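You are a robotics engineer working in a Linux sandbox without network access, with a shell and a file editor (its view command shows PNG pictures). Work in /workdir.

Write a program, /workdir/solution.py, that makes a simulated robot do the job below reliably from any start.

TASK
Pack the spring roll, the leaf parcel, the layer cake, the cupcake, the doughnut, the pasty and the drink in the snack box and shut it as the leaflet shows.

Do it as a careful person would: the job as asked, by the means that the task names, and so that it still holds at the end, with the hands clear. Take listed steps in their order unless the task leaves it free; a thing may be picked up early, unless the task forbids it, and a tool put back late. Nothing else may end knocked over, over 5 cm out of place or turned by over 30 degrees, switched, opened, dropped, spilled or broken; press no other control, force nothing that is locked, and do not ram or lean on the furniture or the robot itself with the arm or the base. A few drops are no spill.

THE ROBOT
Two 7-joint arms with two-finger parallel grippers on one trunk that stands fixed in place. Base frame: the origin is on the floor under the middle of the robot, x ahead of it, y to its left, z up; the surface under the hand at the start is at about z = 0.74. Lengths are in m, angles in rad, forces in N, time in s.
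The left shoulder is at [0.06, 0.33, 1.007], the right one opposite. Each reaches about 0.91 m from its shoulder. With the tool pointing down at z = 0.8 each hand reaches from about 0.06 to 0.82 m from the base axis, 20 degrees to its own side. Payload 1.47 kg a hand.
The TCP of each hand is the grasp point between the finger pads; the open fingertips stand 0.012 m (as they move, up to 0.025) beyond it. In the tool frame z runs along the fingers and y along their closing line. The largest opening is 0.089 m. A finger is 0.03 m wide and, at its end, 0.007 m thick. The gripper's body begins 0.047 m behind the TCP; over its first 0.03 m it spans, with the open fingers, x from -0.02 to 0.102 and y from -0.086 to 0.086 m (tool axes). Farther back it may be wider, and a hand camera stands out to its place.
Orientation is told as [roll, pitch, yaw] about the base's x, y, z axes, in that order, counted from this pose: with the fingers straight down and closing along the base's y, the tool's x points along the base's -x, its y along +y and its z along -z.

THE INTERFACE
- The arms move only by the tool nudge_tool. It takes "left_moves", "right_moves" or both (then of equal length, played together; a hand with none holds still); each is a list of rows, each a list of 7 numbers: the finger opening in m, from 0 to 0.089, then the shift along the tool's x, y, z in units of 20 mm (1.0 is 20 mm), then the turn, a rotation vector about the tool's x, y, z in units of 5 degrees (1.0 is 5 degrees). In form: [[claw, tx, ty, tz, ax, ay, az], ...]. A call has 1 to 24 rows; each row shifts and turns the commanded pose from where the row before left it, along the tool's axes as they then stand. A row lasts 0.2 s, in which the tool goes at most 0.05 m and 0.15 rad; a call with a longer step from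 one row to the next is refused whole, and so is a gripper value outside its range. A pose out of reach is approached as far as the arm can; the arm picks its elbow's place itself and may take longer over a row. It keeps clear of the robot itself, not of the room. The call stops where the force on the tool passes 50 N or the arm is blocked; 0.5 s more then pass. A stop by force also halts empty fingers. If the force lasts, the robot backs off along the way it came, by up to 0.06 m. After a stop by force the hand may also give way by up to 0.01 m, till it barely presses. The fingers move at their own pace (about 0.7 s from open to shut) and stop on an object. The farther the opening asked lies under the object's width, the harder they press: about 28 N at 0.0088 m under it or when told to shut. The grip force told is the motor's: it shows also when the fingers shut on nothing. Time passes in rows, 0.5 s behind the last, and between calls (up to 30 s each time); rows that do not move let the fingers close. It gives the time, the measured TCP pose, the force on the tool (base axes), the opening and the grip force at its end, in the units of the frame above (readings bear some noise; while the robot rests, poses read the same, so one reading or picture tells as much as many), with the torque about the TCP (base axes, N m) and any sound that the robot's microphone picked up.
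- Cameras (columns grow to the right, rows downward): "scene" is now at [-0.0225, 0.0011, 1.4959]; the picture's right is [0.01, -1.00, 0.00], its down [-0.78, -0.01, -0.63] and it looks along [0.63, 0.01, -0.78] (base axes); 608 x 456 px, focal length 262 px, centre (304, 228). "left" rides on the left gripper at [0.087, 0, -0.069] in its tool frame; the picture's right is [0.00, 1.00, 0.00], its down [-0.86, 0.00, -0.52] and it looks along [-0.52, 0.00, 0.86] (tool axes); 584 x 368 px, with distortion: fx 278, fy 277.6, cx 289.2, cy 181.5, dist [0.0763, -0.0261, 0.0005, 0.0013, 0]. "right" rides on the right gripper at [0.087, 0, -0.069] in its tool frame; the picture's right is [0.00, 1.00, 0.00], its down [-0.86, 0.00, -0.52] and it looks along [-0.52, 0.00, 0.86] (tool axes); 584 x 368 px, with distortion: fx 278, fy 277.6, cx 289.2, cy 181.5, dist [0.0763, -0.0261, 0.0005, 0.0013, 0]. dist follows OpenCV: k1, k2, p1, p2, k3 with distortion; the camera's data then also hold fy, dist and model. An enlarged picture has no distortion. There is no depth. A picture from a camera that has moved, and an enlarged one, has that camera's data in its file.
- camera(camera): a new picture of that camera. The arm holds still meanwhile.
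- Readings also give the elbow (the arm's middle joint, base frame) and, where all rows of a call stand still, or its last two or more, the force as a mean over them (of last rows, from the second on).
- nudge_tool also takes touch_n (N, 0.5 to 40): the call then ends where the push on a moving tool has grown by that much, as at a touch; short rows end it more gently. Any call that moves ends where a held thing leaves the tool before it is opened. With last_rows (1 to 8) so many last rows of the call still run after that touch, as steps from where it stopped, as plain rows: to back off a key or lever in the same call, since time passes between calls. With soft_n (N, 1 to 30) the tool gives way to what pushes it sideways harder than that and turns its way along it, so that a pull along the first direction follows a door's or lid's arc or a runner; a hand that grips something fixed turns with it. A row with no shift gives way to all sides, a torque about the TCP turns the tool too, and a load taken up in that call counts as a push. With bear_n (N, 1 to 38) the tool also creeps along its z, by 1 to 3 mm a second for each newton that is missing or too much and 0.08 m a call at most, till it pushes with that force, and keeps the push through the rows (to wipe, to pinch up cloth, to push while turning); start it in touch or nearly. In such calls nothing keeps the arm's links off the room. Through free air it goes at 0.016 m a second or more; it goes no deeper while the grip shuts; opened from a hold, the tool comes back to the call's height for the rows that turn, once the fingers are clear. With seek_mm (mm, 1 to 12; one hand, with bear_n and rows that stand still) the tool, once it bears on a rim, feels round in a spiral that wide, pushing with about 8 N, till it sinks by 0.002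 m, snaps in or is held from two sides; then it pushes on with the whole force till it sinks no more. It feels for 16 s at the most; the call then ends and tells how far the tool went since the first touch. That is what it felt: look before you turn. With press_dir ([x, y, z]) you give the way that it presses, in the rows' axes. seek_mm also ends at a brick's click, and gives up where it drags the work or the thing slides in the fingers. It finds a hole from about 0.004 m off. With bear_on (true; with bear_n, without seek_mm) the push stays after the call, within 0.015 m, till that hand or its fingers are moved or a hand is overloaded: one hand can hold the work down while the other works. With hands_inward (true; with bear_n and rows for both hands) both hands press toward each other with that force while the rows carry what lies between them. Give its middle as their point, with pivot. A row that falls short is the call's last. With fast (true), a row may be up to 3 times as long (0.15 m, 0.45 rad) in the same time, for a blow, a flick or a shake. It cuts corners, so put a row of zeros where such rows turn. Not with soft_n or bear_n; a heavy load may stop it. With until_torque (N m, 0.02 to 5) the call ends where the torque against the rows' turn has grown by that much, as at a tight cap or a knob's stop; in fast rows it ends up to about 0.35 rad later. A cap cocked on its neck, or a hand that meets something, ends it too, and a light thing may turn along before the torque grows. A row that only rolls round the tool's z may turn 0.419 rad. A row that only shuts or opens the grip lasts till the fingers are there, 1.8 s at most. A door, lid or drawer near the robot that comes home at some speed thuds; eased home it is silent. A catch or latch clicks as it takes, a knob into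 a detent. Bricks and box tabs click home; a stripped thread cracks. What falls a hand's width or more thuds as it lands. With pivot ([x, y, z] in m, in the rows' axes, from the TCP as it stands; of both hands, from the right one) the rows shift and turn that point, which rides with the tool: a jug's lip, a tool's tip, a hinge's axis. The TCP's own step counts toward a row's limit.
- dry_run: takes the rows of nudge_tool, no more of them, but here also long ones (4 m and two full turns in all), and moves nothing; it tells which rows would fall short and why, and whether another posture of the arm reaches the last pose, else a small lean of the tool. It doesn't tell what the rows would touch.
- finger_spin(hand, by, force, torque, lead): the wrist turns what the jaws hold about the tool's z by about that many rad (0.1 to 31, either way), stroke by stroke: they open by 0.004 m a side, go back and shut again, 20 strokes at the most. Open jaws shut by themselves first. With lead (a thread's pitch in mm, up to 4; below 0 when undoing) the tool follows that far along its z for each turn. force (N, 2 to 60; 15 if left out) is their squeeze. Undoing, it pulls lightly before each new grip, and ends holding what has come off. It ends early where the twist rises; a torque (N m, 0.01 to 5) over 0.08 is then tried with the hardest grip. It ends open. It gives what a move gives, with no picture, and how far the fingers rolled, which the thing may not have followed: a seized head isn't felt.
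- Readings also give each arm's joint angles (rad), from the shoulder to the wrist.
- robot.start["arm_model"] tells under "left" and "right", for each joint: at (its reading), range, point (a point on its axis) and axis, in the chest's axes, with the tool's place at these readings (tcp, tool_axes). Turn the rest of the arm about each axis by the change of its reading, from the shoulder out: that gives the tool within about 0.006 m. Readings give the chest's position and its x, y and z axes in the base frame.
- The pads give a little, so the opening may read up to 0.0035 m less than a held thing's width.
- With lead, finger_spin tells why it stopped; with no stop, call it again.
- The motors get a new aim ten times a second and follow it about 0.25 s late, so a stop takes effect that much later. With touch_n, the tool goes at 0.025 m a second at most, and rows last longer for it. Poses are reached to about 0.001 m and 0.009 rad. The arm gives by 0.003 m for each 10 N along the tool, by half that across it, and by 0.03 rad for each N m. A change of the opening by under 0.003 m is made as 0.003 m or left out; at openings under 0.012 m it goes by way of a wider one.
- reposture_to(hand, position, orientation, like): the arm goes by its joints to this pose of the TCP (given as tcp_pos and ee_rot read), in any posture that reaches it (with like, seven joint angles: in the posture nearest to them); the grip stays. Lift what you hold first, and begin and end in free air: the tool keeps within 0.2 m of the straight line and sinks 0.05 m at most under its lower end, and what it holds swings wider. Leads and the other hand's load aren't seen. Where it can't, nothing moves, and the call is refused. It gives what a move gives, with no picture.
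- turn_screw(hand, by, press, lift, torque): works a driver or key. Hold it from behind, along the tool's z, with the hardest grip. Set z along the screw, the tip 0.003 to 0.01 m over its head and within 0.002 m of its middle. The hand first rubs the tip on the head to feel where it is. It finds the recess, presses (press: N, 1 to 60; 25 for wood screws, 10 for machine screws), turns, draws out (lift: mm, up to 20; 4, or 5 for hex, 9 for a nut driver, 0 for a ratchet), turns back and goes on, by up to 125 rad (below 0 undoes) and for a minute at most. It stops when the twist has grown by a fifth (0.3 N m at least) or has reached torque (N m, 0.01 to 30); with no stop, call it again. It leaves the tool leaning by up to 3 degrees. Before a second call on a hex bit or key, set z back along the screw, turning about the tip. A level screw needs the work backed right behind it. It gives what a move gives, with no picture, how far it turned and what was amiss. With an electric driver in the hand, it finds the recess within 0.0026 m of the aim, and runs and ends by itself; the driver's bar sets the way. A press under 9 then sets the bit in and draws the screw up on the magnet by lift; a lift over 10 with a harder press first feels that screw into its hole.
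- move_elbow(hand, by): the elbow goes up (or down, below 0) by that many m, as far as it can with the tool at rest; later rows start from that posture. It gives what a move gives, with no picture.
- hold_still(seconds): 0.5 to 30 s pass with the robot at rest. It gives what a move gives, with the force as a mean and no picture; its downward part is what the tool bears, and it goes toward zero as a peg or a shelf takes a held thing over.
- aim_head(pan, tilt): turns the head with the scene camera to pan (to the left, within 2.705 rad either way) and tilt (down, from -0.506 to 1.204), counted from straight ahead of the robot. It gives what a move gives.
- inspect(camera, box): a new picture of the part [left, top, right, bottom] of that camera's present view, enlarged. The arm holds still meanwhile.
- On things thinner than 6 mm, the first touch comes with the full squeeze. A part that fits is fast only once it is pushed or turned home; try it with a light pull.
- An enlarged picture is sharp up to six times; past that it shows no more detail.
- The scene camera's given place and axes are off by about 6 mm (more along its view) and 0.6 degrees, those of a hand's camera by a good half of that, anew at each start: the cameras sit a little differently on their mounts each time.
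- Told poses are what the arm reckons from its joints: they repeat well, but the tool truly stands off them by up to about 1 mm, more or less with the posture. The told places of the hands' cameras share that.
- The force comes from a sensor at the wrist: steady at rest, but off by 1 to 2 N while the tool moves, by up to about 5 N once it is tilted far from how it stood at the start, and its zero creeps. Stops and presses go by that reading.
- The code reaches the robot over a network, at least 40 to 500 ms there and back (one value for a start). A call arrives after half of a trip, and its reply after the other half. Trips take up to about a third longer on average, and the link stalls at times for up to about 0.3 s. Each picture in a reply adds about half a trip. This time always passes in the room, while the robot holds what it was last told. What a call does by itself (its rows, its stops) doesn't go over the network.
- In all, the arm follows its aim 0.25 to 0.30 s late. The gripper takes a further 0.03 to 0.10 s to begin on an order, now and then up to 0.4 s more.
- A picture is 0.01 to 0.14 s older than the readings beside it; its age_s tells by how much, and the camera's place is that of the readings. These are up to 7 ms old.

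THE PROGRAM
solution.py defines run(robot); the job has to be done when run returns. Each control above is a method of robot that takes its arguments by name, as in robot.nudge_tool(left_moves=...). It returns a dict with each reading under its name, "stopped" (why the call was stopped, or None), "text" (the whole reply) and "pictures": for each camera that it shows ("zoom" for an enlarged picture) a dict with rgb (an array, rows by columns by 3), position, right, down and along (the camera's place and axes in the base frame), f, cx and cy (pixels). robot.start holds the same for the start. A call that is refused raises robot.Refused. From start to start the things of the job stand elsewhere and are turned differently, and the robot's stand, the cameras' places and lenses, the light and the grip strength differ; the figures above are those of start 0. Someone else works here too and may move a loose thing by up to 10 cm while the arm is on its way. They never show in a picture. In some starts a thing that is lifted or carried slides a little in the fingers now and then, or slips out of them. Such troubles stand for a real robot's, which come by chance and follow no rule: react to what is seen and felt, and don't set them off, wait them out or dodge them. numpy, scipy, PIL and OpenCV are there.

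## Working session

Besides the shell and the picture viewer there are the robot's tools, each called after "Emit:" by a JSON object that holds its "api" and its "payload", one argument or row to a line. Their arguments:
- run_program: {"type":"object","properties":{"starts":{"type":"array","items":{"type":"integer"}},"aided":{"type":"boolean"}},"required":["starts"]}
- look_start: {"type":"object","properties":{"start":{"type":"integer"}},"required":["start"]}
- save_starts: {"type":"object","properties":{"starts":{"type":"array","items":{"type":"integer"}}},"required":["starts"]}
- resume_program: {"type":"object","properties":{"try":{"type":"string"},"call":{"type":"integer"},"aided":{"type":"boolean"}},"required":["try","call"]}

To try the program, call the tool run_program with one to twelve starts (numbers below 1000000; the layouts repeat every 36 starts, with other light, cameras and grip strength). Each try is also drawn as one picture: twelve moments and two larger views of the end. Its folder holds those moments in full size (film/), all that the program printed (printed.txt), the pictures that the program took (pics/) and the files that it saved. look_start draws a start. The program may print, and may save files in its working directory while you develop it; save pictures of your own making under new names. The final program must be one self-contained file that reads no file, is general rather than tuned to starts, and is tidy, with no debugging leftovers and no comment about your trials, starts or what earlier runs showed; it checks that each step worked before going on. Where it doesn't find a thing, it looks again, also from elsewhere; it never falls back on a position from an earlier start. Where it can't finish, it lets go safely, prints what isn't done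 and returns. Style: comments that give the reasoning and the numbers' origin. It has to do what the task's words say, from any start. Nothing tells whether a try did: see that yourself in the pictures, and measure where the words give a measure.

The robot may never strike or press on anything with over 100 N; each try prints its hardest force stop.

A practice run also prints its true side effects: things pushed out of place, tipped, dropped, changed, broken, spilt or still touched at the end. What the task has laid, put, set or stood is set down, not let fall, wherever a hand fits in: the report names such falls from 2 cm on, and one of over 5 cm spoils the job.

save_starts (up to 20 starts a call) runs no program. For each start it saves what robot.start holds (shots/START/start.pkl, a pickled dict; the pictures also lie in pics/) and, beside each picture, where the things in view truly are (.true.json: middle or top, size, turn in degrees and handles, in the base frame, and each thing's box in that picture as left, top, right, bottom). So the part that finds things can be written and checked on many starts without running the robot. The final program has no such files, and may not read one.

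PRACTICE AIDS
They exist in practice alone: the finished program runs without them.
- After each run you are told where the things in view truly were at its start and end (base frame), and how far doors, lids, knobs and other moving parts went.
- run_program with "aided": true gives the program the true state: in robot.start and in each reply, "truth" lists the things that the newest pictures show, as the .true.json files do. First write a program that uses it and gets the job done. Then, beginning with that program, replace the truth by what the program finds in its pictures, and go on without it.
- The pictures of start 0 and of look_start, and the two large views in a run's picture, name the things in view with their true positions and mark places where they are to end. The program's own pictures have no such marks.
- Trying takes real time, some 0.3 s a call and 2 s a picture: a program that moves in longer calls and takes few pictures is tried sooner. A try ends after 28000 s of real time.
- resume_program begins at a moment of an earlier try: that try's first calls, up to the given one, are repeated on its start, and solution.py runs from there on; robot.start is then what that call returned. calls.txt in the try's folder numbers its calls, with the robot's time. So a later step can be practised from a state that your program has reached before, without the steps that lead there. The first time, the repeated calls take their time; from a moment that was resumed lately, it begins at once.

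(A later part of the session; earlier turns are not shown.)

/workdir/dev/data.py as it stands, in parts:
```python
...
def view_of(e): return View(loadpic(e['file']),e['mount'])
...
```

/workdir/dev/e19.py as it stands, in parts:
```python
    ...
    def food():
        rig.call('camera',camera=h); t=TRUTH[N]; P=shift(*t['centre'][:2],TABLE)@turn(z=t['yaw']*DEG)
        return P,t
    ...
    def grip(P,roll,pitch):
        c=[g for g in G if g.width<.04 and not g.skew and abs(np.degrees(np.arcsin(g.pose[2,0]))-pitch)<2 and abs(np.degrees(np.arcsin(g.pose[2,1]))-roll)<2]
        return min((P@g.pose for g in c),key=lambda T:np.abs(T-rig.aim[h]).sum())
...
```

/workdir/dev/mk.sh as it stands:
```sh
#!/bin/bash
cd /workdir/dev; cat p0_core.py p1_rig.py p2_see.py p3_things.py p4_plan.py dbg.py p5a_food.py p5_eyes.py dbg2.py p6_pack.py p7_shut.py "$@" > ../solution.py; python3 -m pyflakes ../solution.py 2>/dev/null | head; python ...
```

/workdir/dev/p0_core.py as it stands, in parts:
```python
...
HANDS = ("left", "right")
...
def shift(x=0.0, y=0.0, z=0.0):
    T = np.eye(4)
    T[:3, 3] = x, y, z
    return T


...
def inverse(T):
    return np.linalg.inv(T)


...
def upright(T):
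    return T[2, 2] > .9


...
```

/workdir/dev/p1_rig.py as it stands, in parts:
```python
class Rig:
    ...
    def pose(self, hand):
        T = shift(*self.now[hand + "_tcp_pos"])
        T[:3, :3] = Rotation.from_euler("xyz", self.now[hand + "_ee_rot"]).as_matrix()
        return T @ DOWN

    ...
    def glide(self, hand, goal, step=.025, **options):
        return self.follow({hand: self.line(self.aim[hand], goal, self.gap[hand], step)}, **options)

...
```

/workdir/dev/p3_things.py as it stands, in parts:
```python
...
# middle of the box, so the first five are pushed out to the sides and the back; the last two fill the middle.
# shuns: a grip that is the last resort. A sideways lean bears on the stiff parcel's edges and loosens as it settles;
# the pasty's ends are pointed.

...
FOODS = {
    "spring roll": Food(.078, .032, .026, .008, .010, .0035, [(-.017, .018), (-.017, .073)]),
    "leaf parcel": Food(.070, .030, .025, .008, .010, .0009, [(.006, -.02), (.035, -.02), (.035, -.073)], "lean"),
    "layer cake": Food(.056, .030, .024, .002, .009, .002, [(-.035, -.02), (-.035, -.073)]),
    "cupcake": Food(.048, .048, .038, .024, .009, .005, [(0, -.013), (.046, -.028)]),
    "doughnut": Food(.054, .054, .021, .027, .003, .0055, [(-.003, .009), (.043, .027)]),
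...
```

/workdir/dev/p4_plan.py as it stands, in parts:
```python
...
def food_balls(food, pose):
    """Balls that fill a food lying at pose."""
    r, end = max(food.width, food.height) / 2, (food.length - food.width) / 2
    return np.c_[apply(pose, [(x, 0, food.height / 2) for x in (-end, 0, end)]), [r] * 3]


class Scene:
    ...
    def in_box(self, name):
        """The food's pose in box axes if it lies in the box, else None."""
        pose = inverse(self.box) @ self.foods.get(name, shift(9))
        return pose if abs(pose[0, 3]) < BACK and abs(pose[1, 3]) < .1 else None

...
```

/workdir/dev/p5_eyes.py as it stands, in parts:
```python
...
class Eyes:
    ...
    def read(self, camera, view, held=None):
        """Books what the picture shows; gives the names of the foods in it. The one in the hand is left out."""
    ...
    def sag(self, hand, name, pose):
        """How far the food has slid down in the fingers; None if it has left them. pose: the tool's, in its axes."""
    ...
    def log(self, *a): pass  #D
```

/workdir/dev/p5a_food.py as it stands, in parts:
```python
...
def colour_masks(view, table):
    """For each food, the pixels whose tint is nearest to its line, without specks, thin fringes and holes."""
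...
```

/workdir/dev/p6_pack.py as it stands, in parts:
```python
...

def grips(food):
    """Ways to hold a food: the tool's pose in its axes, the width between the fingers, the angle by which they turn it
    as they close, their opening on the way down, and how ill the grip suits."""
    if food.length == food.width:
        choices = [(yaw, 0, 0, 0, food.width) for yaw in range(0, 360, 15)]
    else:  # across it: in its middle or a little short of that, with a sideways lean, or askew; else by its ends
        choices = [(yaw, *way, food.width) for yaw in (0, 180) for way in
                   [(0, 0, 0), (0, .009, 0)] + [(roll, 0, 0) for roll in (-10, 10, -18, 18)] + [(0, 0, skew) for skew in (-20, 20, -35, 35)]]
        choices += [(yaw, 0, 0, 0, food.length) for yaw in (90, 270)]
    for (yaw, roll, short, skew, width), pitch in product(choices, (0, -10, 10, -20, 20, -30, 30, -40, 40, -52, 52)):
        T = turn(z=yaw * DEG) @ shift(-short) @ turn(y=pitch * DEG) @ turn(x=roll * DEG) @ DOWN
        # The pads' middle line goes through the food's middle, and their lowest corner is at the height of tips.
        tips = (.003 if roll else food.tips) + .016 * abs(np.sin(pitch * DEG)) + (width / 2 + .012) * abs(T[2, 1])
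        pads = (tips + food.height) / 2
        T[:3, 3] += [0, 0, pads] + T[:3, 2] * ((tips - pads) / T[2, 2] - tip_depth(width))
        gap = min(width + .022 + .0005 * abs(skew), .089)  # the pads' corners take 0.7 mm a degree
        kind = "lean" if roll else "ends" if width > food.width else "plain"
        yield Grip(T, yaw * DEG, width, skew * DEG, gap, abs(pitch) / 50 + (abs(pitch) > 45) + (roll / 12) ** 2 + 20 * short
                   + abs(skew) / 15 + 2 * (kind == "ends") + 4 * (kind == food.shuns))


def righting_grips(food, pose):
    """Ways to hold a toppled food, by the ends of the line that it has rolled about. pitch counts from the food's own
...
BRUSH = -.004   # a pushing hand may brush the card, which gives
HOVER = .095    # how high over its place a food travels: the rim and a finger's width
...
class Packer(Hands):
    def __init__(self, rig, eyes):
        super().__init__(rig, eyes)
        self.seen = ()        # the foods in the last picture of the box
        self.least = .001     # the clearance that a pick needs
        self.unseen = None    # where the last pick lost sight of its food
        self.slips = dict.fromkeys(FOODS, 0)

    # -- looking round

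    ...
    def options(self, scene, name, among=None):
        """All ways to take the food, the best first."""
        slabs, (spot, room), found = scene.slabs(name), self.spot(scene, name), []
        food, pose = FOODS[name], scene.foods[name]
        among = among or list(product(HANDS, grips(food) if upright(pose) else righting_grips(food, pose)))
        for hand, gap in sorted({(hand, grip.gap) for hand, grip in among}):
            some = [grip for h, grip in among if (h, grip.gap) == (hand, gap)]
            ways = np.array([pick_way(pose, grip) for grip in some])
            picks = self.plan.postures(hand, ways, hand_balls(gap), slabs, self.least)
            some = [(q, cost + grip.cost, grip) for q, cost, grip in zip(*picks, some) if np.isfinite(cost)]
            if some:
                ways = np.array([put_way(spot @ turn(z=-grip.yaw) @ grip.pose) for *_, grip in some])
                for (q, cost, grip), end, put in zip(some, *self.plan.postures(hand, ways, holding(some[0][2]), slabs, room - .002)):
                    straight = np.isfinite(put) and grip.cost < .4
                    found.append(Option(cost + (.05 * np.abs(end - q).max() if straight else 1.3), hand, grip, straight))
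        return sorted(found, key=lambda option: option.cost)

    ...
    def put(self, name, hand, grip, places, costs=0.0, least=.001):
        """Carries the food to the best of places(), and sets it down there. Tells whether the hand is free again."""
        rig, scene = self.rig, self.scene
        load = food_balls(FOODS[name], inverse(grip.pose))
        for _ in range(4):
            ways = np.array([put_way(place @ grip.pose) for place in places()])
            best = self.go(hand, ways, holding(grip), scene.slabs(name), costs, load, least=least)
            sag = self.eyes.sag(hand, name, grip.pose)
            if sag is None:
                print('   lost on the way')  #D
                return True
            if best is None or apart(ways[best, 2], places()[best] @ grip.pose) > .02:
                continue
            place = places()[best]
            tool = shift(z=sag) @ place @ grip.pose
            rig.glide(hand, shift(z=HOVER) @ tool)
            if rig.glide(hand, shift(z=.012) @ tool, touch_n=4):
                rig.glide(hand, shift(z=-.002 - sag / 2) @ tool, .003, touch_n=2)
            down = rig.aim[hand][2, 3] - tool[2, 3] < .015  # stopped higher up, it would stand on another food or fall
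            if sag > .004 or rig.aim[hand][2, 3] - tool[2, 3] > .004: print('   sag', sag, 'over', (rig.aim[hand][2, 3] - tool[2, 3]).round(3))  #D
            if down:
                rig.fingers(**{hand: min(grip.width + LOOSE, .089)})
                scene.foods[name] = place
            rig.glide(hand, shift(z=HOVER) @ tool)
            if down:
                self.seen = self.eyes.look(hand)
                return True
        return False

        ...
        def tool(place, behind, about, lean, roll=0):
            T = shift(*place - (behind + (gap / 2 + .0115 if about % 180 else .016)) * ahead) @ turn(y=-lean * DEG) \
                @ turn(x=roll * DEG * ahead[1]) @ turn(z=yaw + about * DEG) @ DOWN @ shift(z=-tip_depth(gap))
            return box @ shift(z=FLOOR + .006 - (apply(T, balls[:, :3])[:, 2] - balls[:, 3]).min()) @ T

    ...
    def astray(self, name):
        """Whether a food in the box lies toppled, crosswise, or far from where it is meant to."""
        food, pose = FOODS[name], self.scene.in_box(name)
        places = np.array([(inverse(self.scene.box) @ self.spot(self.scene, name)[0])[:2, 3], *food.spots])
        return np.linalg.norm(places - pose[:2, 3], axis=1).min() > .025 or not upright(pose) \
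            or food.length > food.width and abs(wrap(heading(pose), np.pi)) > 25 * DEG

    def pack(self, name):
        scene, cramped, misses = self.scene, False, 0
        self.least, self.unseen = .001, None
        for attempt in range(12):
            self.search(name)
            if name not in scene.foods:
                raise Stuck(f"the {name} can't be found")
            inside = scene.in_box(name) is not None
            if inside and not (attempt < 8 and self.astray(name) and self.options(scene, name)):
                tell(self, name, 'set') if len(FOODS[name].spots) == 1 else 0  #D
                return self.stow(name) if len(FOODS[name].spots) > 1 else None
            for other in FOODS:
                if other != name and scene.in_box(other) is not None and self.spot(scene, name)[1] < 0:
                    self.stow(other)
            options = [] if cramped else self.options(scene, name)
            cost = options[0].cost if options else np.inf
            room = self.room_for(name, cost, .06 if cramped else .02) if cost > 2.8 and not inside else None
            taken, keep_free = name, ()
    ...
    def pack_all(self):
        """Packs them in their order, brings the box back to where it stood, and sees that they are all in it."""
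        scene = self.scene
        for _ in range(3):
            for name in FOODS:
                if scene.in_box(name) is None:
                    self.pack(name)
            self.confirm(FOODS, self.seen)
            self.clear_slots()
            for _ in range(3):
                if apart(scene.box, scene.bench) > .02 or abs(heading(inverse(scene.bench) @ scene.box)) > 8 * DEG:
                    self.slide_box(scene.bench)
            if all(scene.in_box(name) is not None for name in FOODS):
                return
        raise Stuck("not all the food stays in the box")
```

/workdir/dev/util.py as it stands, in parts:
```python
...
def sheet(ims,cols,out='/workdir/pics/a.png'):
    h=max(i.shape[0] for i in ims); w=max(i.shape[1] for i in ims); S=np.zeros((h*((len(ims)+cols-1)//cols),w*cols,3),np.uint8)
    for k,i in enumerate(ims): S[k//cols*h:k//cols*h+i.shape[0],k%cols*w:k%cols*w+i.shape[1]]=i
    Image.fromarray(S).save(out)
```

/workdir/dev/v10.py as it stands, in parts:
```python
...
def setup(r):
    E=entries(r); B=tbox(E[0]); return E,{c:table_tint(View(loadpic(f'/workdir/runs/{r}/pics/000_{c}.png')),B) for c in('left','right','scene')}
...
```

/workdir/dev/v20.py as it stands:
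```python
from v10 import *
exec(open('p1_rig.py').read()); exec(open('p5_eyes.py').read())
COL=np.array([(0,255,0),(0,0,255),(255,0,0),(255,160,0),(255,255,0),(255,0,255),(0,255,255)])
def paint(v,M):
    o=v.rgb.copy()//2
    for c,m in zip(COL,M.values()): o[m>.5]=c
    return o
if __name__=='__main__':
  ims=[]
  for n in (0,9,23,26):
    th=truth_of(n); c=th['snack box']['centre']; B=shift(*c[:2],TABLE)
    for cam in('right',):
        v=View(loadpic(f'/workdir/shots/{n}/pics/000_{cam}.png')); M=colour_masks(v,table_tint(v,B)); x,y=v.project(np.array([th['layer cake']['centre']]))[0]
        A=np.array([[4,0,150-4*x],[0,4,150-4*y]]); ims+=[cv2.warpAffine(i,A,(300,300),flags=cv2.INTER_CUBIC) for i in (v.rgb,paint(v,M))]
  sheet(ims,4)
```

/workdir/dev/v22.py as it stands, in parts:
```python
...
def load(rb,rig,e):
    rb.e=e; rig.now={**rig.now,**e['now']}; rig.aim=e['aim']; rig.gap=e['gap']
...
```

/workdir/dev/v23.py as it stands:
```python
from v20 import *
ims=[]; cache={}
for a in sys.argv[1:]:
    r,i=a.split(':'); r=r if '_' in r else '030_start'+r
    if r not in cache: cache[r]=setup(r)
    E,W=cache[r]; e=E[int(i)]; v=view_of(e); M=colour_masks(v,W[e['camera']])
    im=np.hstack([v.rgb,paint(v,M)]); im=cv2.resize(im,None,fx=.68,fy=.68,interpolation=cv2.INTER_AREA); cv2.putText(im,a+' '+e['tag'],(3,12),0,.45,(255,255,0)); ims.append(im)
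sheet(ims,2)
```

```bash
cd /workdir/dev; mkdir -p bak2; cp p*.py bak2/; python3 - <<'E'
import re
s=open('p6_pack.py').read()
def rep(a,b,n=1):
    global s
    assert s.count(a)==n,(a,s.count(a))
    s=s.replace(a,b)
rep('''def grips(food):
    """Ways to hold a food: the tool's pose in its axes, the width between the fingers, the angle by which they turn it
    as they close, their opening on the way down, and how ill the grip suits."""''',
'''def grips(food, spare=.022):
    """Ways to hold a food: the tool's pose in its axes, the width between the fingers, the angle by which they turn it
    as they close, their opening on the way down (spare more than that width), and how ill the grip suits."""''')
rep('''        gap = min(width + .022 + .0005 * abs(skew), .089)  # the pads' corners take 0.7 mm a degree
        kind = "lean" if roll else "ends" if width > food.width else "plain"
''','''        gap = min(width + spare + .0005 * abs(skew), .089)  # the pads' corners take 0.7 mm a degree
        kind = "lean" if roll else "short" if short else "ends" if width > food.width else "plain"
''')
rep('''        self.slips = dict.fromkeys(FOODS, 0)
''','''        self.slips = dict.fromkeys(FOODS, 0)
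        self.fallen = set()   # foods that were carried and haven't been set down since
''')
rep('''        among = among or list(product(HANDS, grips(food) if upright(pose) else righting_grips(food, pose)))
''','''        spare = .022 if scene.in_box(name) is None else .013  # its neighbours in the box leave no more
        among = among or list(product(HANDS, grips(food, spare) if upright(pose) else righting_grips(food, pose)))
''')
rep('''        load = food_balls(FOODS[name], inverse(grip.pose))
        for _ in range(4):''','''        load = food_balls(FOODS[name], inverse(grip.pose))
        self.fallen.add(name)
        for _ in range(4):''')
rep('''            rig.glide(hand, shift(z=HOVER) @ tool)
            if rig.glide(hand, shift(z=.012) @ tool, touch_n=4):
                rig.glide(hand, shift(z=-.002 - sag / 2) @ tool, .003, touch_n=2)
            down = rig.aim[hand][2, 3] - tool[2, 3] < .015  # stopped higher up, it would stand on another food or fall
''','''            rig.glide(hand, shift(z=HOVER) @ tool)
            free = rig.glide(hand, shift(z=.03) @ tool, touch_n=4)
            held = self.eyes.sag(hand, name, grip.pose) is not None  # from lower down, a fall would be no harm
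            print('   sag2', sag, np.round(self.eyes.matches[::2], 2)) if not held or np.argmax(self.eyes.matches) > 2 or max(self.eyes.matches) < .6 else 0  #D
            if held and free and rig.glide(hand, shift(z=.012) @ tool, touch_n=4):
                rig.glide(hand, shift(z=-.002 - sag / 2) @ tool, .003, touch_n=2)
            down = rig.aim[hand][2, 3] - tool[2, 3] < .015  # stopped higher up, it would stand on another food or fall
''')
rep('''                scene.foods[name] = place
            rig.glide(hand, shift(z=HOVER) @ tool)
            if down:
''','''                scene.foods[name] = place
                self.fallen.remove(name)
            rig.glide(hand, shift(z=HOVER) @ tool)
            if down or not held:
''')
rep('''        """Whether a food in the box lies toppled, crosswise, or far from where it is meant to."""''',
'''        """Whether a food in the box fell there, or lies toppled, crosswise, or far from where it is meant to."""''')
rep('''        return np.linalg.norm(places - pose[:2, 3], axis=1).min() > .025 or not upright(pose) \\
''','''        return name in self.fallen or np.linalg.norm(places - pose[:2, 3], axis=1).min() > .025 or not upright(pose) \\
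''')
rep('''            inside = scene.in_box(name) is not None
''','''            inside = scene.in_box(name) is not None
            self.least = min(self.least, BRUSH) if inside else self.least
''')
rep('''                if scene.in_box(name) is None:
                    self.pack(name)
''','''                if scene.in_box(name) is None or name in self.fallen:
                    self.pack(name)
''')
open('p6_pack.py','w').write(s)
s=open('p3_things.py').read()
rep('''.010, .0035, [(-.017, .018), (-.017, .073)]),''','''.010, .0028, [(-.017, .018), (-.017, .073)], "short"),''')
rep('''# shuns: a grip that is the last resort. A sideways lean bears on the stiff parcel's edges and loosens as it settles;
# the pasty's ends are pointed.''','''# shuns: a grip that is the last resort. The long roll swings out of a light hold short of its middle; a sideways
# lean bears on the stiff parcel's edges and loosens as it settles; the pasty's ends are pointed.''')
open('p3_things.py','w').write(s)
E
./mk.sh
```

```text
(no output)
```

Emit:
{"api": "run_program", "payload": {
  "starts": [72,77],
  "aided": true
}}

```text
start 72: the program ran to its end; ended at 678 s after 402 calls; force stops 0; side effects: none; picture: runs/067_start72/film.png
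truly, at the start (base frame, m): snack box inside top [0.559, 0.01, 0.742], turned -90.0 degrees; leaf parcel middle [0.616, -0.289, 0.752], turned 133.0 degrees; layer cake middle [0.405, 0.012, 0.752], turned -6.0 degrees; cupcake middle [0.68, 0.166, 0.759], turned 106.0 degrees; doughnut middle [0.412, 0.246, 0.751], turned 123.0 degrees; pasty middle [0.771, 0.176, 0.75], turned -172.0 degrees; drink middle [0.583, 0.369, 0.76], turned -113.0 degrees; snack box middle [0.555, 0.01, 0.741], turned -90.0 degrees; snack box right lid wing middle [0.629, -0.115, 0.886], turned to 0.0 degrees (shut 90.0, open 0.0); snack box right wall top middle [0.555, -0.094, 0.811], turned to 90.0 degrees (shut 90.0, open 0.0); snack box tuck flap middle [0.629, 0.01, 0.988], turned to 0.0 degrees (shut 90.0, open 0.0); snack box right front ear middle [0.515, -0.094, 0.774], turned to 89.6 degrees (shut 90.0, open 0.0); snack box right outer wall middle [0.555, -0.096, 0.776], turned to 89.6 degrees (shut 90.0, open 0.0); snack box right inner wall middle [0.555, -0.091, 0.776], turned to 90.0 degrees (shut 90.0, open 0.0); snack box lid middle [0.629, 0.01, 0.883], turned to 0.0 degrees (shut 90.0, open 0.0); snack box left lid wing middle [0.629, 0.135, 0.886], turned to 0.0 degrees (shut 90.0, open 0.0)
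truly, at the end (base frame, m): spring roll middle [0.545, 0.082, 0.755], turned 180.0 degrees; snack box inside top [0.564, 0.008, 0.742], turned -91.0 degrees; doughnut middle [0.603, 0.035, 0.753], turned 35.0 degrees; pasty middle [0.535, 0.027, 0.752], turned 179.0 degrees; snack box middle [0.56, 0.008, 0.741], turned -91.0 degrees; short teal divider middle [0.485, 0.505, 0.768], turned -90.0 degrees; long white divider middle [0.525, 0.505, 0.768], turned -90.0 degrees; snack box left wall top middle [0.562, 0.112, 0.811], turned to 90.4 degrees (shut 90.0, open 0.0); snack box right wall top middle [0.559, -0.095, 0.811], turned to 90.0 degrees (shut 90.0, open 0.0); divider rack middle [0.525, 0.505, 0.75], turned -90.0 degrees; long white divider middle [0.565, 0.505, 0.768], turned -90.0 degrees; snack box left lid wing middle [0.559, 0.106, 0.783], turned to 88.8 degrees (shut 90.0, open 0.0); snack box left outer wall middle [0.562, 0.114, 0.776], turned to 89.6 degrees (shut 90.0, open 0.0); snack box left inner wall middle [0.562, 0.109, 0.776], turned to 89.4 degrees (shut 90.0, open 0.0); snack box tuck flap middle [0.488, 0.009, 0.777], turned to 90.0 degrees (shut 90.0, open 0.0); snack box front wall middle [0.486, 0.009, 0.776], turned to 89.2 degrees (shut 90.0, open 0.0)
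truly, parts that move: snack box right lid wing turns from 90 (shut) to 0 (open) degrees: 0 at the start, -0.2 to 94.8 on the way, 88.6 at the end; snack box right wall top turns from 90 (shut) to 0 (open) degrees: 90 at the start, 89.9 to 90.2 on the way, 90 at the end; snack box tuck flap turns from 90 (shut) to 0 (open) degrees: 0 at the start, 0 to 127.3 on the way, 90 at the end; snack box right front ear turns from 90 (shut) to 0 (open) degrees: 89.6 at the start, 89.6 to 89.7 on the way, 89.6 at the end; snack box right outer wall turns from 90 (shut) to 0 (open) degrees: 89.6 at the start, 89.6 to 90 on the way, 89.7 at the end; snack box right inner wall turns from 90 (shut) to 0 (open) degrees: 90 at the start, 89.8 to 90.2 on the way, 90.1 at the end; snack box lid turns from 90 (shut) to 0 (open) degrees: 0 at the start, -0.4 to 89.6 on the way, 89.6 at the end; snack box left lid wing turns from 90 (shut) to 0 (open) degrees: 0 at the start, -0.4 to 94.1 on the way, 88.8 at the end
leaflet [ 0.158 -0.378] 4.5 0.37
survey t28 box [ 2. -2.] spri 2 leaf 2 laye 2 cupc 1 doug 4 past 1 drin 2
spring roll room [0.   0.12] []
sprin r 4.1 1.3 aside
   moved at stage 1 True 0.057
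spring roll room [-0.16  0.04] ['layer cake']
layer l 0.7 0.0 okspring roll room [-0.16  0.04] []
sprin r 5.2 2.9 aside
sprin r 0.8 0.0 ok s p t250
leaf  r 0.7 0.0 ok s p p t316
layer l 0.8 0.0 ok s p t371
cupca l 0.7 0.0 ok s p t428
dough l 1.0 0.0 ok s p t487
pasty l 1.1 0.2 ok   gap 30.6 w 31.3 13.4 1.6
 s 3,-3/5 t531
drink l 0.7 0.0 ok s t576
shut 0.85 0.87 0.76 0.78
All seven are in the box, and it is shut.

start 77: the program ran to its end; ended at 807 s after 420 calls; force stops 0; side effects: none; picture: runs/067_start77/film.png
truly, at the start (base frame, m): spring roll middle [0.308, -0.084, 0.753], turned -122.0 degrees; snack box inside top [0.559, 0.01, 0.742], turned -90.0 degrees; leaf parcel middle [0.649, -0.147, 0.752], turned 27.0 degrees; layer cake middle [0.53, -0.191, 0.752], turned -103.0 degrees; cupcake middle [0.561, 0.359, 0.759], turned 19.0 degrees; doughnut middle [0.437, 0.213, 0.751], turned 57.0 degrees; drink middle [0.807, 0.261, 0.76], turned 5.0 degrees; snack box middle [0.555, 0.01, 0.741], turned -90.0 degrees; snack box tuck flap middle [0.629, 0.01, 0.988], turned to 0.0 degrees (shut 90.0, open 0.0); snack box right lid wing middle [0.629, -0.115, 0.886], turned to 0.0 degrees (shut 90.0, open 0.0); snack box right wall top middle [0.555, -0.094, 0.811], turned to 90.0 degrees (shut 90.0, open 0.0); snack box lid middle [0.629, 0.01, 0.883], turned to 0.0 degrees (shut 90.0, open 0.0); snack box right front ear middle [0.515, -0.094, 0.774], turned to 89.6 degrees (shut 90.0, open 0.0); snack box right inner wall middle [0.555, -0.091, 0.776], turned to 90.0 degrees (shut 90.0, open 0.0); snack box right outer wall middle [0.555, -0.096, 0.776], turned to 89.6 degrees (shut 90.0, open 0.0); snack box left lid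 wing middle [0.629, 0.135, 0.886], turned to 0.0 degrees (shut 90.0, open 0.0)
truly, at the end (base frame, m): spring roll middle [0.543, 0.084, 0.755], turned 1.0 degrees; snack box inside top [0.564, 0.01, 0.742], turned -90.0 degrees; doughnut middle [0.602, 0.037, 0.753], turned -18.0 degrees; pasty middle [0.533, 0.03, 0.752], turned 0.0 degrees; snack box middle [0.56, 0.01, 0.741], turned -90.0 degrees; short teal divider middle [0.485, 0.505, 0.768], turned -90.0 degrees; long white divider middle [0.525, 0.505, 0.768], turned -90.0 degrees; snack box left wall top middle [0.56, 0.114, 0.811], turned to 89.8 degrees (shut 90.0, open 0.0); divider rack middle [0.525, 0.505, 0.75], turned -90.0 degrees; snack box right wall top middle [0.56, -0.094, 0.811], turned to 89.9 degrees (shut 90.0, open 0.0); snack box left lid wing middle [0.557, 0.108, 0.783], turned to 89.0 degrees (shut 90.0, open 0.0); long white divider middle [0.565, 0.505, 0.768], turned -90.0 degrees; snack box left outer wall middle [0.56, 0.116, 0.776], turned to 89.6 degrees (shut 90.0, open 0.0); snack box left inner wall middle [0.56, 0.111, 0.776], turned to 89.7 degrees (shut 90.0, open 0.0); snack box tuck flap middle [0.488, 0.01, 0.778], turned to 90.2 degrees (shut 90.0, open 0.0); snack box front wall middle [0.486, 0.01, 0.776], turned to 89.2 degrees (shut 90.0, open 0.0)
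truly, parts that move: snack box tuck flap turns from 90 (shut) to 0 (open) degrees: 0 at the start, 0 to 125.6 on the way, 90.2 at the end; snack box right lid wing turns from 90 (shut) to 0 (open) degrees: 0 at the start, 0 to 94.4 on the way, 88.6 at the end; snack box right wall top turns from 90 (shut) to 0 (open) degrees: 90 at the start, 89.9 to 90.1 on the way, 89.9 at the end; snack box lid turns from 90 (shut) to 0 (open) degrees: 0 at the start, -0.2 to 89.5 on the way, 89.5 at the end; snack box right front ear turns from 90 (shut) to 0 (open) degrees: 89.6 at the start, 89.6 to 89.7 on the way, 89.6 at the end; snack box right inner wall turns from 90 (shut) to 0 (open) degrees: 90 at the start, 90 to 90.4 on the way, 90.2 at the end; snack box right outer wall turns from 90 (shut) to 0 (open) degrees: 89.6 at the start, 89.6 to 90 on the way, 89.7 at the end; snack box left lid wing turns from 90 (shut) to 0 (open) degrees: 0 at the start, -0.1 to 94.5 on the way, 89 at the end
leaflet [ 0.155 -0.378] -0.9 0.38
survey t17 box [ 0. -0.] spri 13 leaf 1 laye 1 cupc 4 doug 2 past 2 drin 6
sprin r 0.8 0.0 ok s p t82
leaf parcel room [-0.08  0.04] []
leaf  r 0.8 0.0 ok s p p t192
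layer r 0.9 0.0 ok   gap 28.0 w 28.8 6.6 1.1
 s p t265
cupca l 0.7 0.0 ok s p t332
dough l 1.0 0.0 ok   moved at stage 2 False 0.0
dough l 1.0 0.0 ok s p t408
pasty room [-0.16  0.  ] []
pasty l 2.9 0.6 aside
   moved at stage 2 False 0.0
pasty l 2.9 0.6 aside
pasty l 0.9 0.0 ok   on lifting 0.01
pasty l 0.9 0.0 ok   gap 29.7 w 31.2 4.3 3.5
   on lifting 0.01
pasty l 1.2 0.2 ok   gap 28.8 w 30.8 5.0 5.5
 s 3,-2/-5 t638
drink l 0.6 0.2 ok   sag2 0.006 [0.65 0.89 0.81 0.6  0.45 0.33 0.23 0.16]
   sag 0.006 over -0.0
 s t690
shut 0.88 0.88 0.79 0.72
All seven are in the box, and it is shut.
```

```bash
cd /workdir/dev; cat v32.py; sed -n 1,400p ../runs/067_start77/calls.txt | awk '$0 ~ /./' | sed -n 225,300p | cut -c1-170
```

```text
from v20 import *
E,W=setup(sys.argv[1]); n=sys.argv[2]; t0,t1=map(float,sys.argv[3:5]); ims=[]
for i,e in enumerate(E):
    if t0<=e['now']['t']<=t1:
        h=e['camera']; t=e['truth'].get(n); N=e['now']
        x=''
        if h!='scene':
            x='tcp %s rot %s gap %.1f w %.1f f %s'%(N[h+'_tcp_pos'],np.round(np.array(N[h+'_ee_rot'])/DEG),e['gap'][h]*1e3,N[h+'_width']*1e3,N[h+'_finger_force'])
            if t: x+=' in tool %s'%((inverse(e['aim'][h])@np.r_[t['centre'],1])[:3]*1e3).round()
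        print(i,e['tag'],'t%.0f'%N['t'],x,t and (t['centre'],t['yaw'],t['tilt'],t['size']),n in e['seen'])
        v=view_of(e); im=cv2.resize(v.rgb,None,fx=.68,fy=.68,interpolation=cv2.INTER_AREA); cv2.putText(im,'%d %s'%(i,e['tag']),(3,12),0,.45,(255,255,0)); ims.append(im)
sheet(ims[:12],4 if len(ims)>6 else 3)
225 421.2 s reposture_to
226 423.2 s reposture_to
227 424.4 s nudge_tool
228 427.2 s reposture_to
229 427.5 s camera
230 430.6 s nudge_tool
231 432.2 s nudge_tool
232 433.7 s nudge_tool
233 436.3 s nudge_tool
234 437.8 s nudge_tool
235 439.2 s nudge_tool
236 439.5 s camera
237 453.2 s reposture_to
238 454.7 s nudge_tool
239 457.8 s reposture_to
240 460.5 s reposture_to
241 460.9 s camera
242 463.6 s nudge_tool
243 465.0 s nudge_tool
244 465.3 s camera
245 468.4 s nudge_tool
246 468.7 s camera
247 470.7 s nudge_tool
248 472.5 s nudge_tool
249 472.8 s camera
250 484.2 s nudge_tool
251 485.2 s reposture_to
252 485.6 s camera
253 487.5 s nudge_tool
254 489.1 s nudge_tool
255 489.4 s camera
256 492.5 s nudge_tool
257 492.8 s camera
258 494.9 s nudge_tool
259 496.5 s nudge_tool
260 497.8 s hold_still
261 499.1 s hold_still
262 500.5 s hold_still
263 502.0 s nudge_tool
264 502.4 s camera
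265 507.8 s reposture_to
266 509.5 s reposture_to
267 509.9 s camera
268 512.0 s nudge_tool
269 515.5 s nudge_tool
270 515.8 s camera
271 518.5 s nudge_tool
272 520.6 s nudge_tool
273 521.8 s nudge_tool
274 523.5 s nudge_tool
275 523.8 s camera
276 527.3 s nudge_tool
277 529.9 s reposture_to
278 534.2 s reposture_to
279 534.5 s camera
280 536.9 s nudge_tool
281 538.3 s nudge_tool
282 538.7 s camera
283 541.8 s nudge_tool
284 542.1 s camera
285 544.4 s nudge_tool
286 545.5 s nudge_tool
287 546.8 s hold_still
288 548.1 s hold_still
289 549.4 s hold_still
290 550.9 s nudge_tool
291 551.2 s camera
292 554.7 s nudge_tool
293 556.1 s nudge_tool
294 557.6 s nudge_tool
295 557.9 s camera
296 561.4 s nudge_tool
297 562.6 s reposture_to
298 562.9 s camera
299 565.1 s nudge_tool
300 566.6 s nudge_tool
```

```bash
cd /workdir/dev; python3 v32.py 067_start77 pasty 536 640
```

```text
64 pick pack pasty 1 t538 tcp [0.3741, 0.2509, 0.8053] rot [ 0.  0. -1.] gap 54.0 w 54.5 f 0.0 in tool [ 2. -1. 56.] ([0.372, 0.25, 0.75], 179.0, 0, [0.072, 0.032, 0.021]) True
65 pick pack pasty 2 t542 tcp [0.3729, 0.2505, 0.7702] rot [0. 0. 1.] gap 54.0 w 54.5 f 0.1 in tool [ 1. -1. 21.] ([0.372, 0.25, 0.75], 179.0, 0, [0.072, 0.032, 0.021]) True
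66 sag pick pasty 2 t551 tcp [0.3725, 0.2507, 0.8006] rot [0. 0. 1.] gap 30.6 w 31.6 f 3.5 in tool [ 1.  0. 20.] ([0.372, 0.251, 0.781], 179.0, 0, [0.072, 0.032, 0.021]) True
67 pick pack pasty 2 t558 tcp [0.3735, 0.2515, 0.8502] rot [ 0.  0. -1.] gap 54.0 w 54.5 f 0.0 in tool [ -0.  -1. 101.] ([0.374, 0.25, 0.75], -176.0, 0, [0.072, 0.032, 0.021]) True
68 pick pack pasty 0 t563 tcp [0.3749, 0.2516, 0.8505] rot [0. 0. 4.] gap 54.0 w 54.5 f 0.1 in tool [  1.  -1. 101.] ([0.374, 0.25, 0.75], -176.0, 0, [0.072, 0.032, 0.021]) True
69 pick pack pasty 1 t567 tcp [0.3743, 0.2512, 0.8056] rot [0. 0. 4.] gap 54.0 w 54.5 f 0.1 in tool [ 1. -1. 56.] ([0.374, 0.25, 0.75], -176.0, 0, [0.072, 0.032, 0.021]) True
70 pick pack pasty 2 t570 tcp [0.3744, 0.251, 0.7705] rot [0. 0. 5.] gap 54.0 w 54.5 f 0.2 in tool [ 1. -1. 21.] ([0.374, 0.25, 0.75], -176.0, 0, [0.072, 0.032, 0.021]) True
71 sag pick pasty 2 t579 tcp [0.3738, 0.2511, 0.8007] rot [0. 0. 5.] gap 29.7 w 31.2 f 3.6 in tool [ 2. -0. 21.] ([0.373, 0.251, 0.78], -176.0, 0, [0.072, 0.032, 0.021]) True
72 pick pack pasty 2 t587 tcp [0.3746, 0.2513, 0.851] rot [0. 0. 5.] gap 54.0 w 54.5 f 0.1 in tool [  1.  -0. 101.] ([0.374, 0.251, 0.75], -175.0, 0, [0.072, 0.032, 0.021]) True
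73 pick pack pasty 0 t597 tcp [0.3915, 0.2539, 0.8514] rot [   0.  -10. -174.] gap 54.0 w 54.5 f 0.1 in tool [ -1.   1. 103.] ([0.374, 0.251, 0.75], -175.0, 0, [0.072, 0.032, 0.021]) True
74 pick pack pasty 1 t601 tcp [0.3814, 0.2518, 0.8075] rot [   0.  -10. -175.] gap 54.0 w 54.5 f 0.1 in tool [ 3.  0. 58.] ([0.374, 0.251, 0.75], -175.0, 0, [0.072, 0.032, 0.021]) True
75 pick pack pasty 2 t604 tcp [0.3759, 0.2522, 0.7731] rot [   0.  -10. -175.] gap 54.0 w 54.5 f 0.1 in tool [ 2.  1. 23.] ([0.374, 0.251, 0.75], -175.0, 0, [0.072, 0.032, 0.021]) True
76 sag pick pasty 2 t614 tcp [0.3762, 0.2516, 0.8025] rot [   0.  -10. -175.] gap 28.8 w 30.8 f 5.3 in tool [ 2.  1. 23.] ([0.374, 0.251, 0.78], -175.0, 0, [0.072, 0.032, 0.021]) True
77 sag put pasty  t623 tcp [0.3664, 0.0289, 0.8698] rot [  0. -10.  -0.] gap 28.8 w 30.8 f 5.4 in tool [ 2. -0. 23.] ([0.369, 0.029, 0.847], 0.0, 0, [0.072, 0.032, 0.021]) True
78 sag put pasty  t630 tcp [0.3677, 0.0291, 0.8054] rot [  0. -10.   0.] gap 28.8 w 30.8 f 5.4 in tool [ 2.  0. 23.] ([0.37, 0.029, 0.782], 0.0, 0, [0.072, 0.032, 0.021]) True
79 put pack pasty  t638 tcp [0.3672, 0.0286, 0.8706] rot [ -0. -10.  -0.] gap 40.0 w 40.4 f 0.1 in tool [ 18.   0. 117.] ([0.37, 0.029, 0.752], 0.0, 0, [0.072, 0.032, 0.021]) True
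```

View /workdir/pics/a.png

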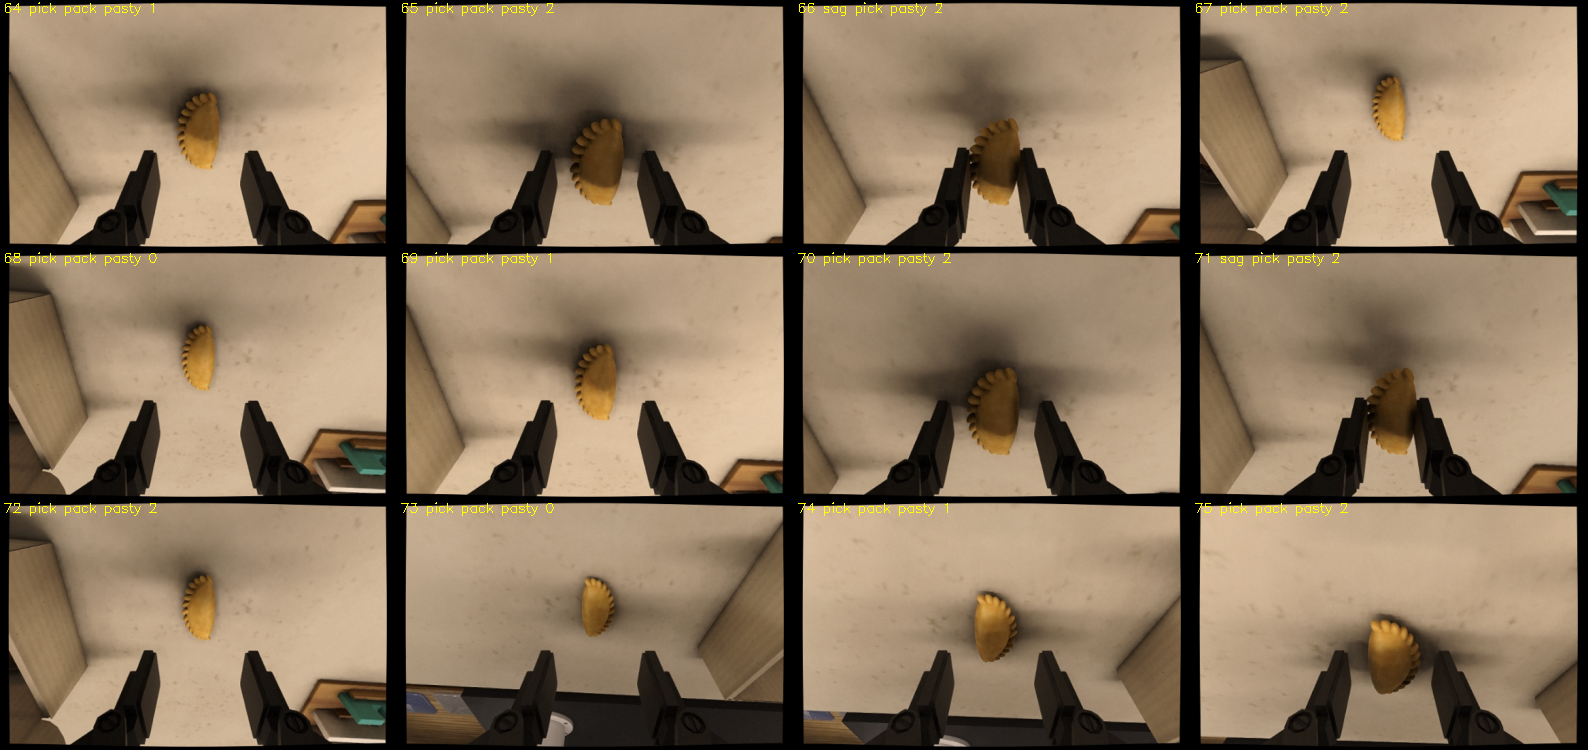

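```bash
cd /workdir/dev; cat v20.py; cat > v33.py <<'E'
from v20 import *
E,W=setup(sys.argv[1]); ims=[]
COL={'leaf parcel':(0,255,0),'drink':(0,128,255),'layer cake':(255,0,0),'spring roll':(255,128,0),'pasty':(255,255,0),'cupcake':(255,0,255),'doughnut':(0,255,255)}
for i in map(int,sys.argv[2:]):
    e=E[i]; v=view_of(e); m=colour_masks(v,W.table[e['camera']]); im=v.rgb.copy()
    for n,k in m.items():
        cv2.drawContours(im,cv2.findContours(np.uint8(k),cv2.RETR_LIST,cv2.CHAIN_APPROX_NONE)[0],-1,COL[n],1)
    im=cv2.resize(im[100:340,170:410],None,fx=1.6,fy=1.6); cv2.putText(im,'%d %s'%(i,e['tag']),(3,12),0,.45,(255,255,0)); ims.append(im)
sheet(ims,4)
E
python3 v23.py 2>&1 | head -3; python3 - <<'E'
import pickle
E=pickle.load(open('/workdir/runs/067_start77/log.pkl','rb'))
for i,e in enumerate(E):
    if 'doughnut' in e['tag'] or 'pasty' in e['tag'] or 'drink' in e['tag']: print(i,e['tag'],round(e['now']['t']),end=' | ')
E
```

```text
from v10 import *
exec(open('p1_rig.py').read()); exec(open('p5_eyes.py').read())
COL=np.array([(0,255,0),(0,0,255),(255,0,0),(255,160,0),(255,255,0),(255,0,255),(0,255,255)])
def paint(v,M):
    o=v.rgb.copy()//2
    for c,m in zip(COL,M.values()): o[m>.5]=c
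    return o
if __name__=='__main__':
  ims=[]
  for n in (0,9,23,26):
    th=truth_of(n); c=th['snack box']['centre']; B=shift(*c[:2],TABLE)
    for cam in('right',):
        v=View(loadpic(f'/workdir/shots/{n}/pics/000_{cam}.png')); M=colour_masks(v,table_tint(v,B)); x,y=v.project(np.array([th['layer cake']['centre']]))[0]
        A=np.array([[4,0,150-4*x],[0,4,150-4*y]]); ims+=[cv2.warpAffine(i,A,(300,300),flags=cv2.INTER_CUBIC) for i in (v.rgb,paint(v,M))]
  sheet(ims,4)
Traceback (most recent call last):
  File "/workdir/dev/v23.py", line 8, in <module>
    sheet(ims,2)
38 pick pack doughnut 0 339 | 39 pick pack doughnut 1 344 | 40 pick pack doughnut 2 347 | 41 pick pack doughnut 2 351 | 42 pick pack doughnut 0 355 | 43 pick pack doughnut 1 359 | 44 pick pack doughnut 2 362 | 45 sag pick doughnut 2 373 | 46 sag put doughnut  379 | 47 sag put doughnut  385 | 48 put pack doughnut  394 | 49 leave push doughnut  408 | 50 slide_box pack pasty  427 | 51 slide_box pack pasty  439 | 52 pick pack pasty 0 460 | 53 pick pack pasty 1 465 | 54 pick pack pasty 2 468 | 55 pick pack pasty 2 472 | 56 pick pack pasty 0 485 | 57 pick pack pasty 1 489 | 58 pick pack pasty 2 492 | 59 sag pick pasty 2 502 | 60 sag put pasty  510 | 61 sag put pasty  516 | 62 put set_aside pasty  524 | 63 pick pack pasty 0 534 | 64 pick pack pasty 1 538 | 65 pick pack pasty 2 542 | 66 sag pick pasty 2 551 | 67 pick pack pasty 2 558 | 68 pick pack pasty 0 563 | 69 pick pack pasty 1 567 | 70 pick pack pasty 2 570 | 71 sag pick pasty 2 579 | 72 pick pack pasty 2 587 | 73 pick pack pasty 0 597 | 74 pick pack pasty 1 601 | 75 pick pack pasty 2 604 | 76 sag pick pasty 2 614 | 77 sag put pasty  623 | 78 sag put pasty  630 | 79 put pack pasty  638 | 80 pick pack drink 0 648 | 81 pick pack drink 1 653 | 82 pick pack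 drink 2 656 | 83 sag pick drink 2 666 | 84 sag put drink  676 | 85 sag put drink  682 | 86 put pack drink  691 | 87 slide_box pack_all drink  700 | 88 slide_box pack_all drink  714 | 
```

```bash
cd /workdir/dev; cat v23.py; cat v20.py | head -30; ls -la v20.py v32.py v10.py; grep -n "def setup" -A14 *.py | head -40
```

```text
from v20 import *
ims=[]; cache={}
for a in sys.argv[1:]:
    r,i=a.split(':'); r=r if '_' in r else '030_start'+r
    if r not in cache: cache[r]=setup(r)
    E,W=cache[r]; e=E[int(i)]; v=view_of(e); M=colour_masks(v,W[e['camera']])
    im=np.hstack([v.rgb,paint(v,M)]); im=cv2.resize(im,None,fx=.68,fy=.68,interpolation=cv2.INTER_AREA); cv2.putText(im,a+' '+e['tag'],(3,12),0,.45,(255,255,0)); ims.append(im)
sheet(ims,2)
from v10 import *
exec(open('p1_rig.py').read()); exec(open('p5_eyes.py').read())
COL=np.array([(0,255,0),(0,0,255),(255,0,0),(255,160,0),(255,255,0),(255,0,255),(0,255,255)])
def paint(v,M):
    o=v.rgb.copy()//2
    for c,m in zip(COL,M.values()): o[m>.5]=c
    return o
if __name__=='__main__':
  ims=[]
  for n in (0,9,23,26):
    th=truth_of(n); c=th['snack box']['centre']; B=shift(*c[:2],TABLE)
    for cam in('right',):
        v=View(loadpic(f'/workdir/shots/{n}/pics/000_{cam}.png')); M=colour_masks(v,table_tint(v,B)); x,y=v.project(np.array([th['layer cake']['centre']]))[0]
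        A=np.array([[4,0,150-4*x],[0,4,150-4*y]]); ims+=[cv2.warpAffine(i,A,(300,300),flags=cv2.INTER_CUBIC) for i in (v.rgb,paint(v,M))]
  sheet(ims,4)
-rw-r--r-- 1 agent agent 1694 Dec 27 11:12 v10.py
-rw-r--r-- 1 agent agent  740 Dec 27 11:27 v20.py
-rw-r--r-- 1 agent agent  818 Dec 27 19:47 v32.py
v10.py:8:def setup(r):
v10.py-9-    E=entries(r); B=tbox(E[0]); return E,{c:table_tint(View(loadpic(f'/workdir/runs/{r}/pics/000_{c}.png')),B) for c in('left','right','scene')}
v10.py-10-def occl(e,n):
v10.py-11-    sc=Scene(tbox(e)); sc.foods={k:true_pose(t) for k,t in e['truth'].items() if k in FOODS and k in e['seen']}
v10.py-12-    c=e['camera']; return sc.tray()+sc.lid()+sc.food_slabs(n)+(finger_slabs(e['aim'][c],e['gap'][c]) if c!='scene' else [])
v10.py-13-if __name__=='__main__':
v10.py-14-    rows=[]; rng=np.random.default_rng(0); t0=time.time()
v10.py-15-    for r in RUNS:
v10.py-16-        E,W=setup(r)
v10.py-17-        for i,e in enumerate(E[:75]):
v10.py-18-            v=view_of(e); M=colour_masks(v,W[e['camera']])
v10.py-19-            for n in FOODS:
v10.py-20-                if n not in e['seen'] or e['truth'][n]['tilt']>3: continue
v10.py-21-                P=true_pose(e['truth'][n]); s=fit_food(v,M,n,P@shift(*rng.uniform(-.004,.004,2))@turn(z=rng.uniform(-.1,.1)),occl(e,n))
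v10.py-22-                d=s.pose[:3,3]-P[:3,3]; ray=P[:3,3]-v.pose[:3,3]; u=ray[:2]/np.linalg.norm(ray[:2])
```

```bash
cd /workdir/dev; python3 v23.py 067_start77:40 067_start77:44 067_start77:54 067_start77:65 067_start77:66 067_start77:71 067_start77:85 067_start77:78
```

```text
(no output)
```

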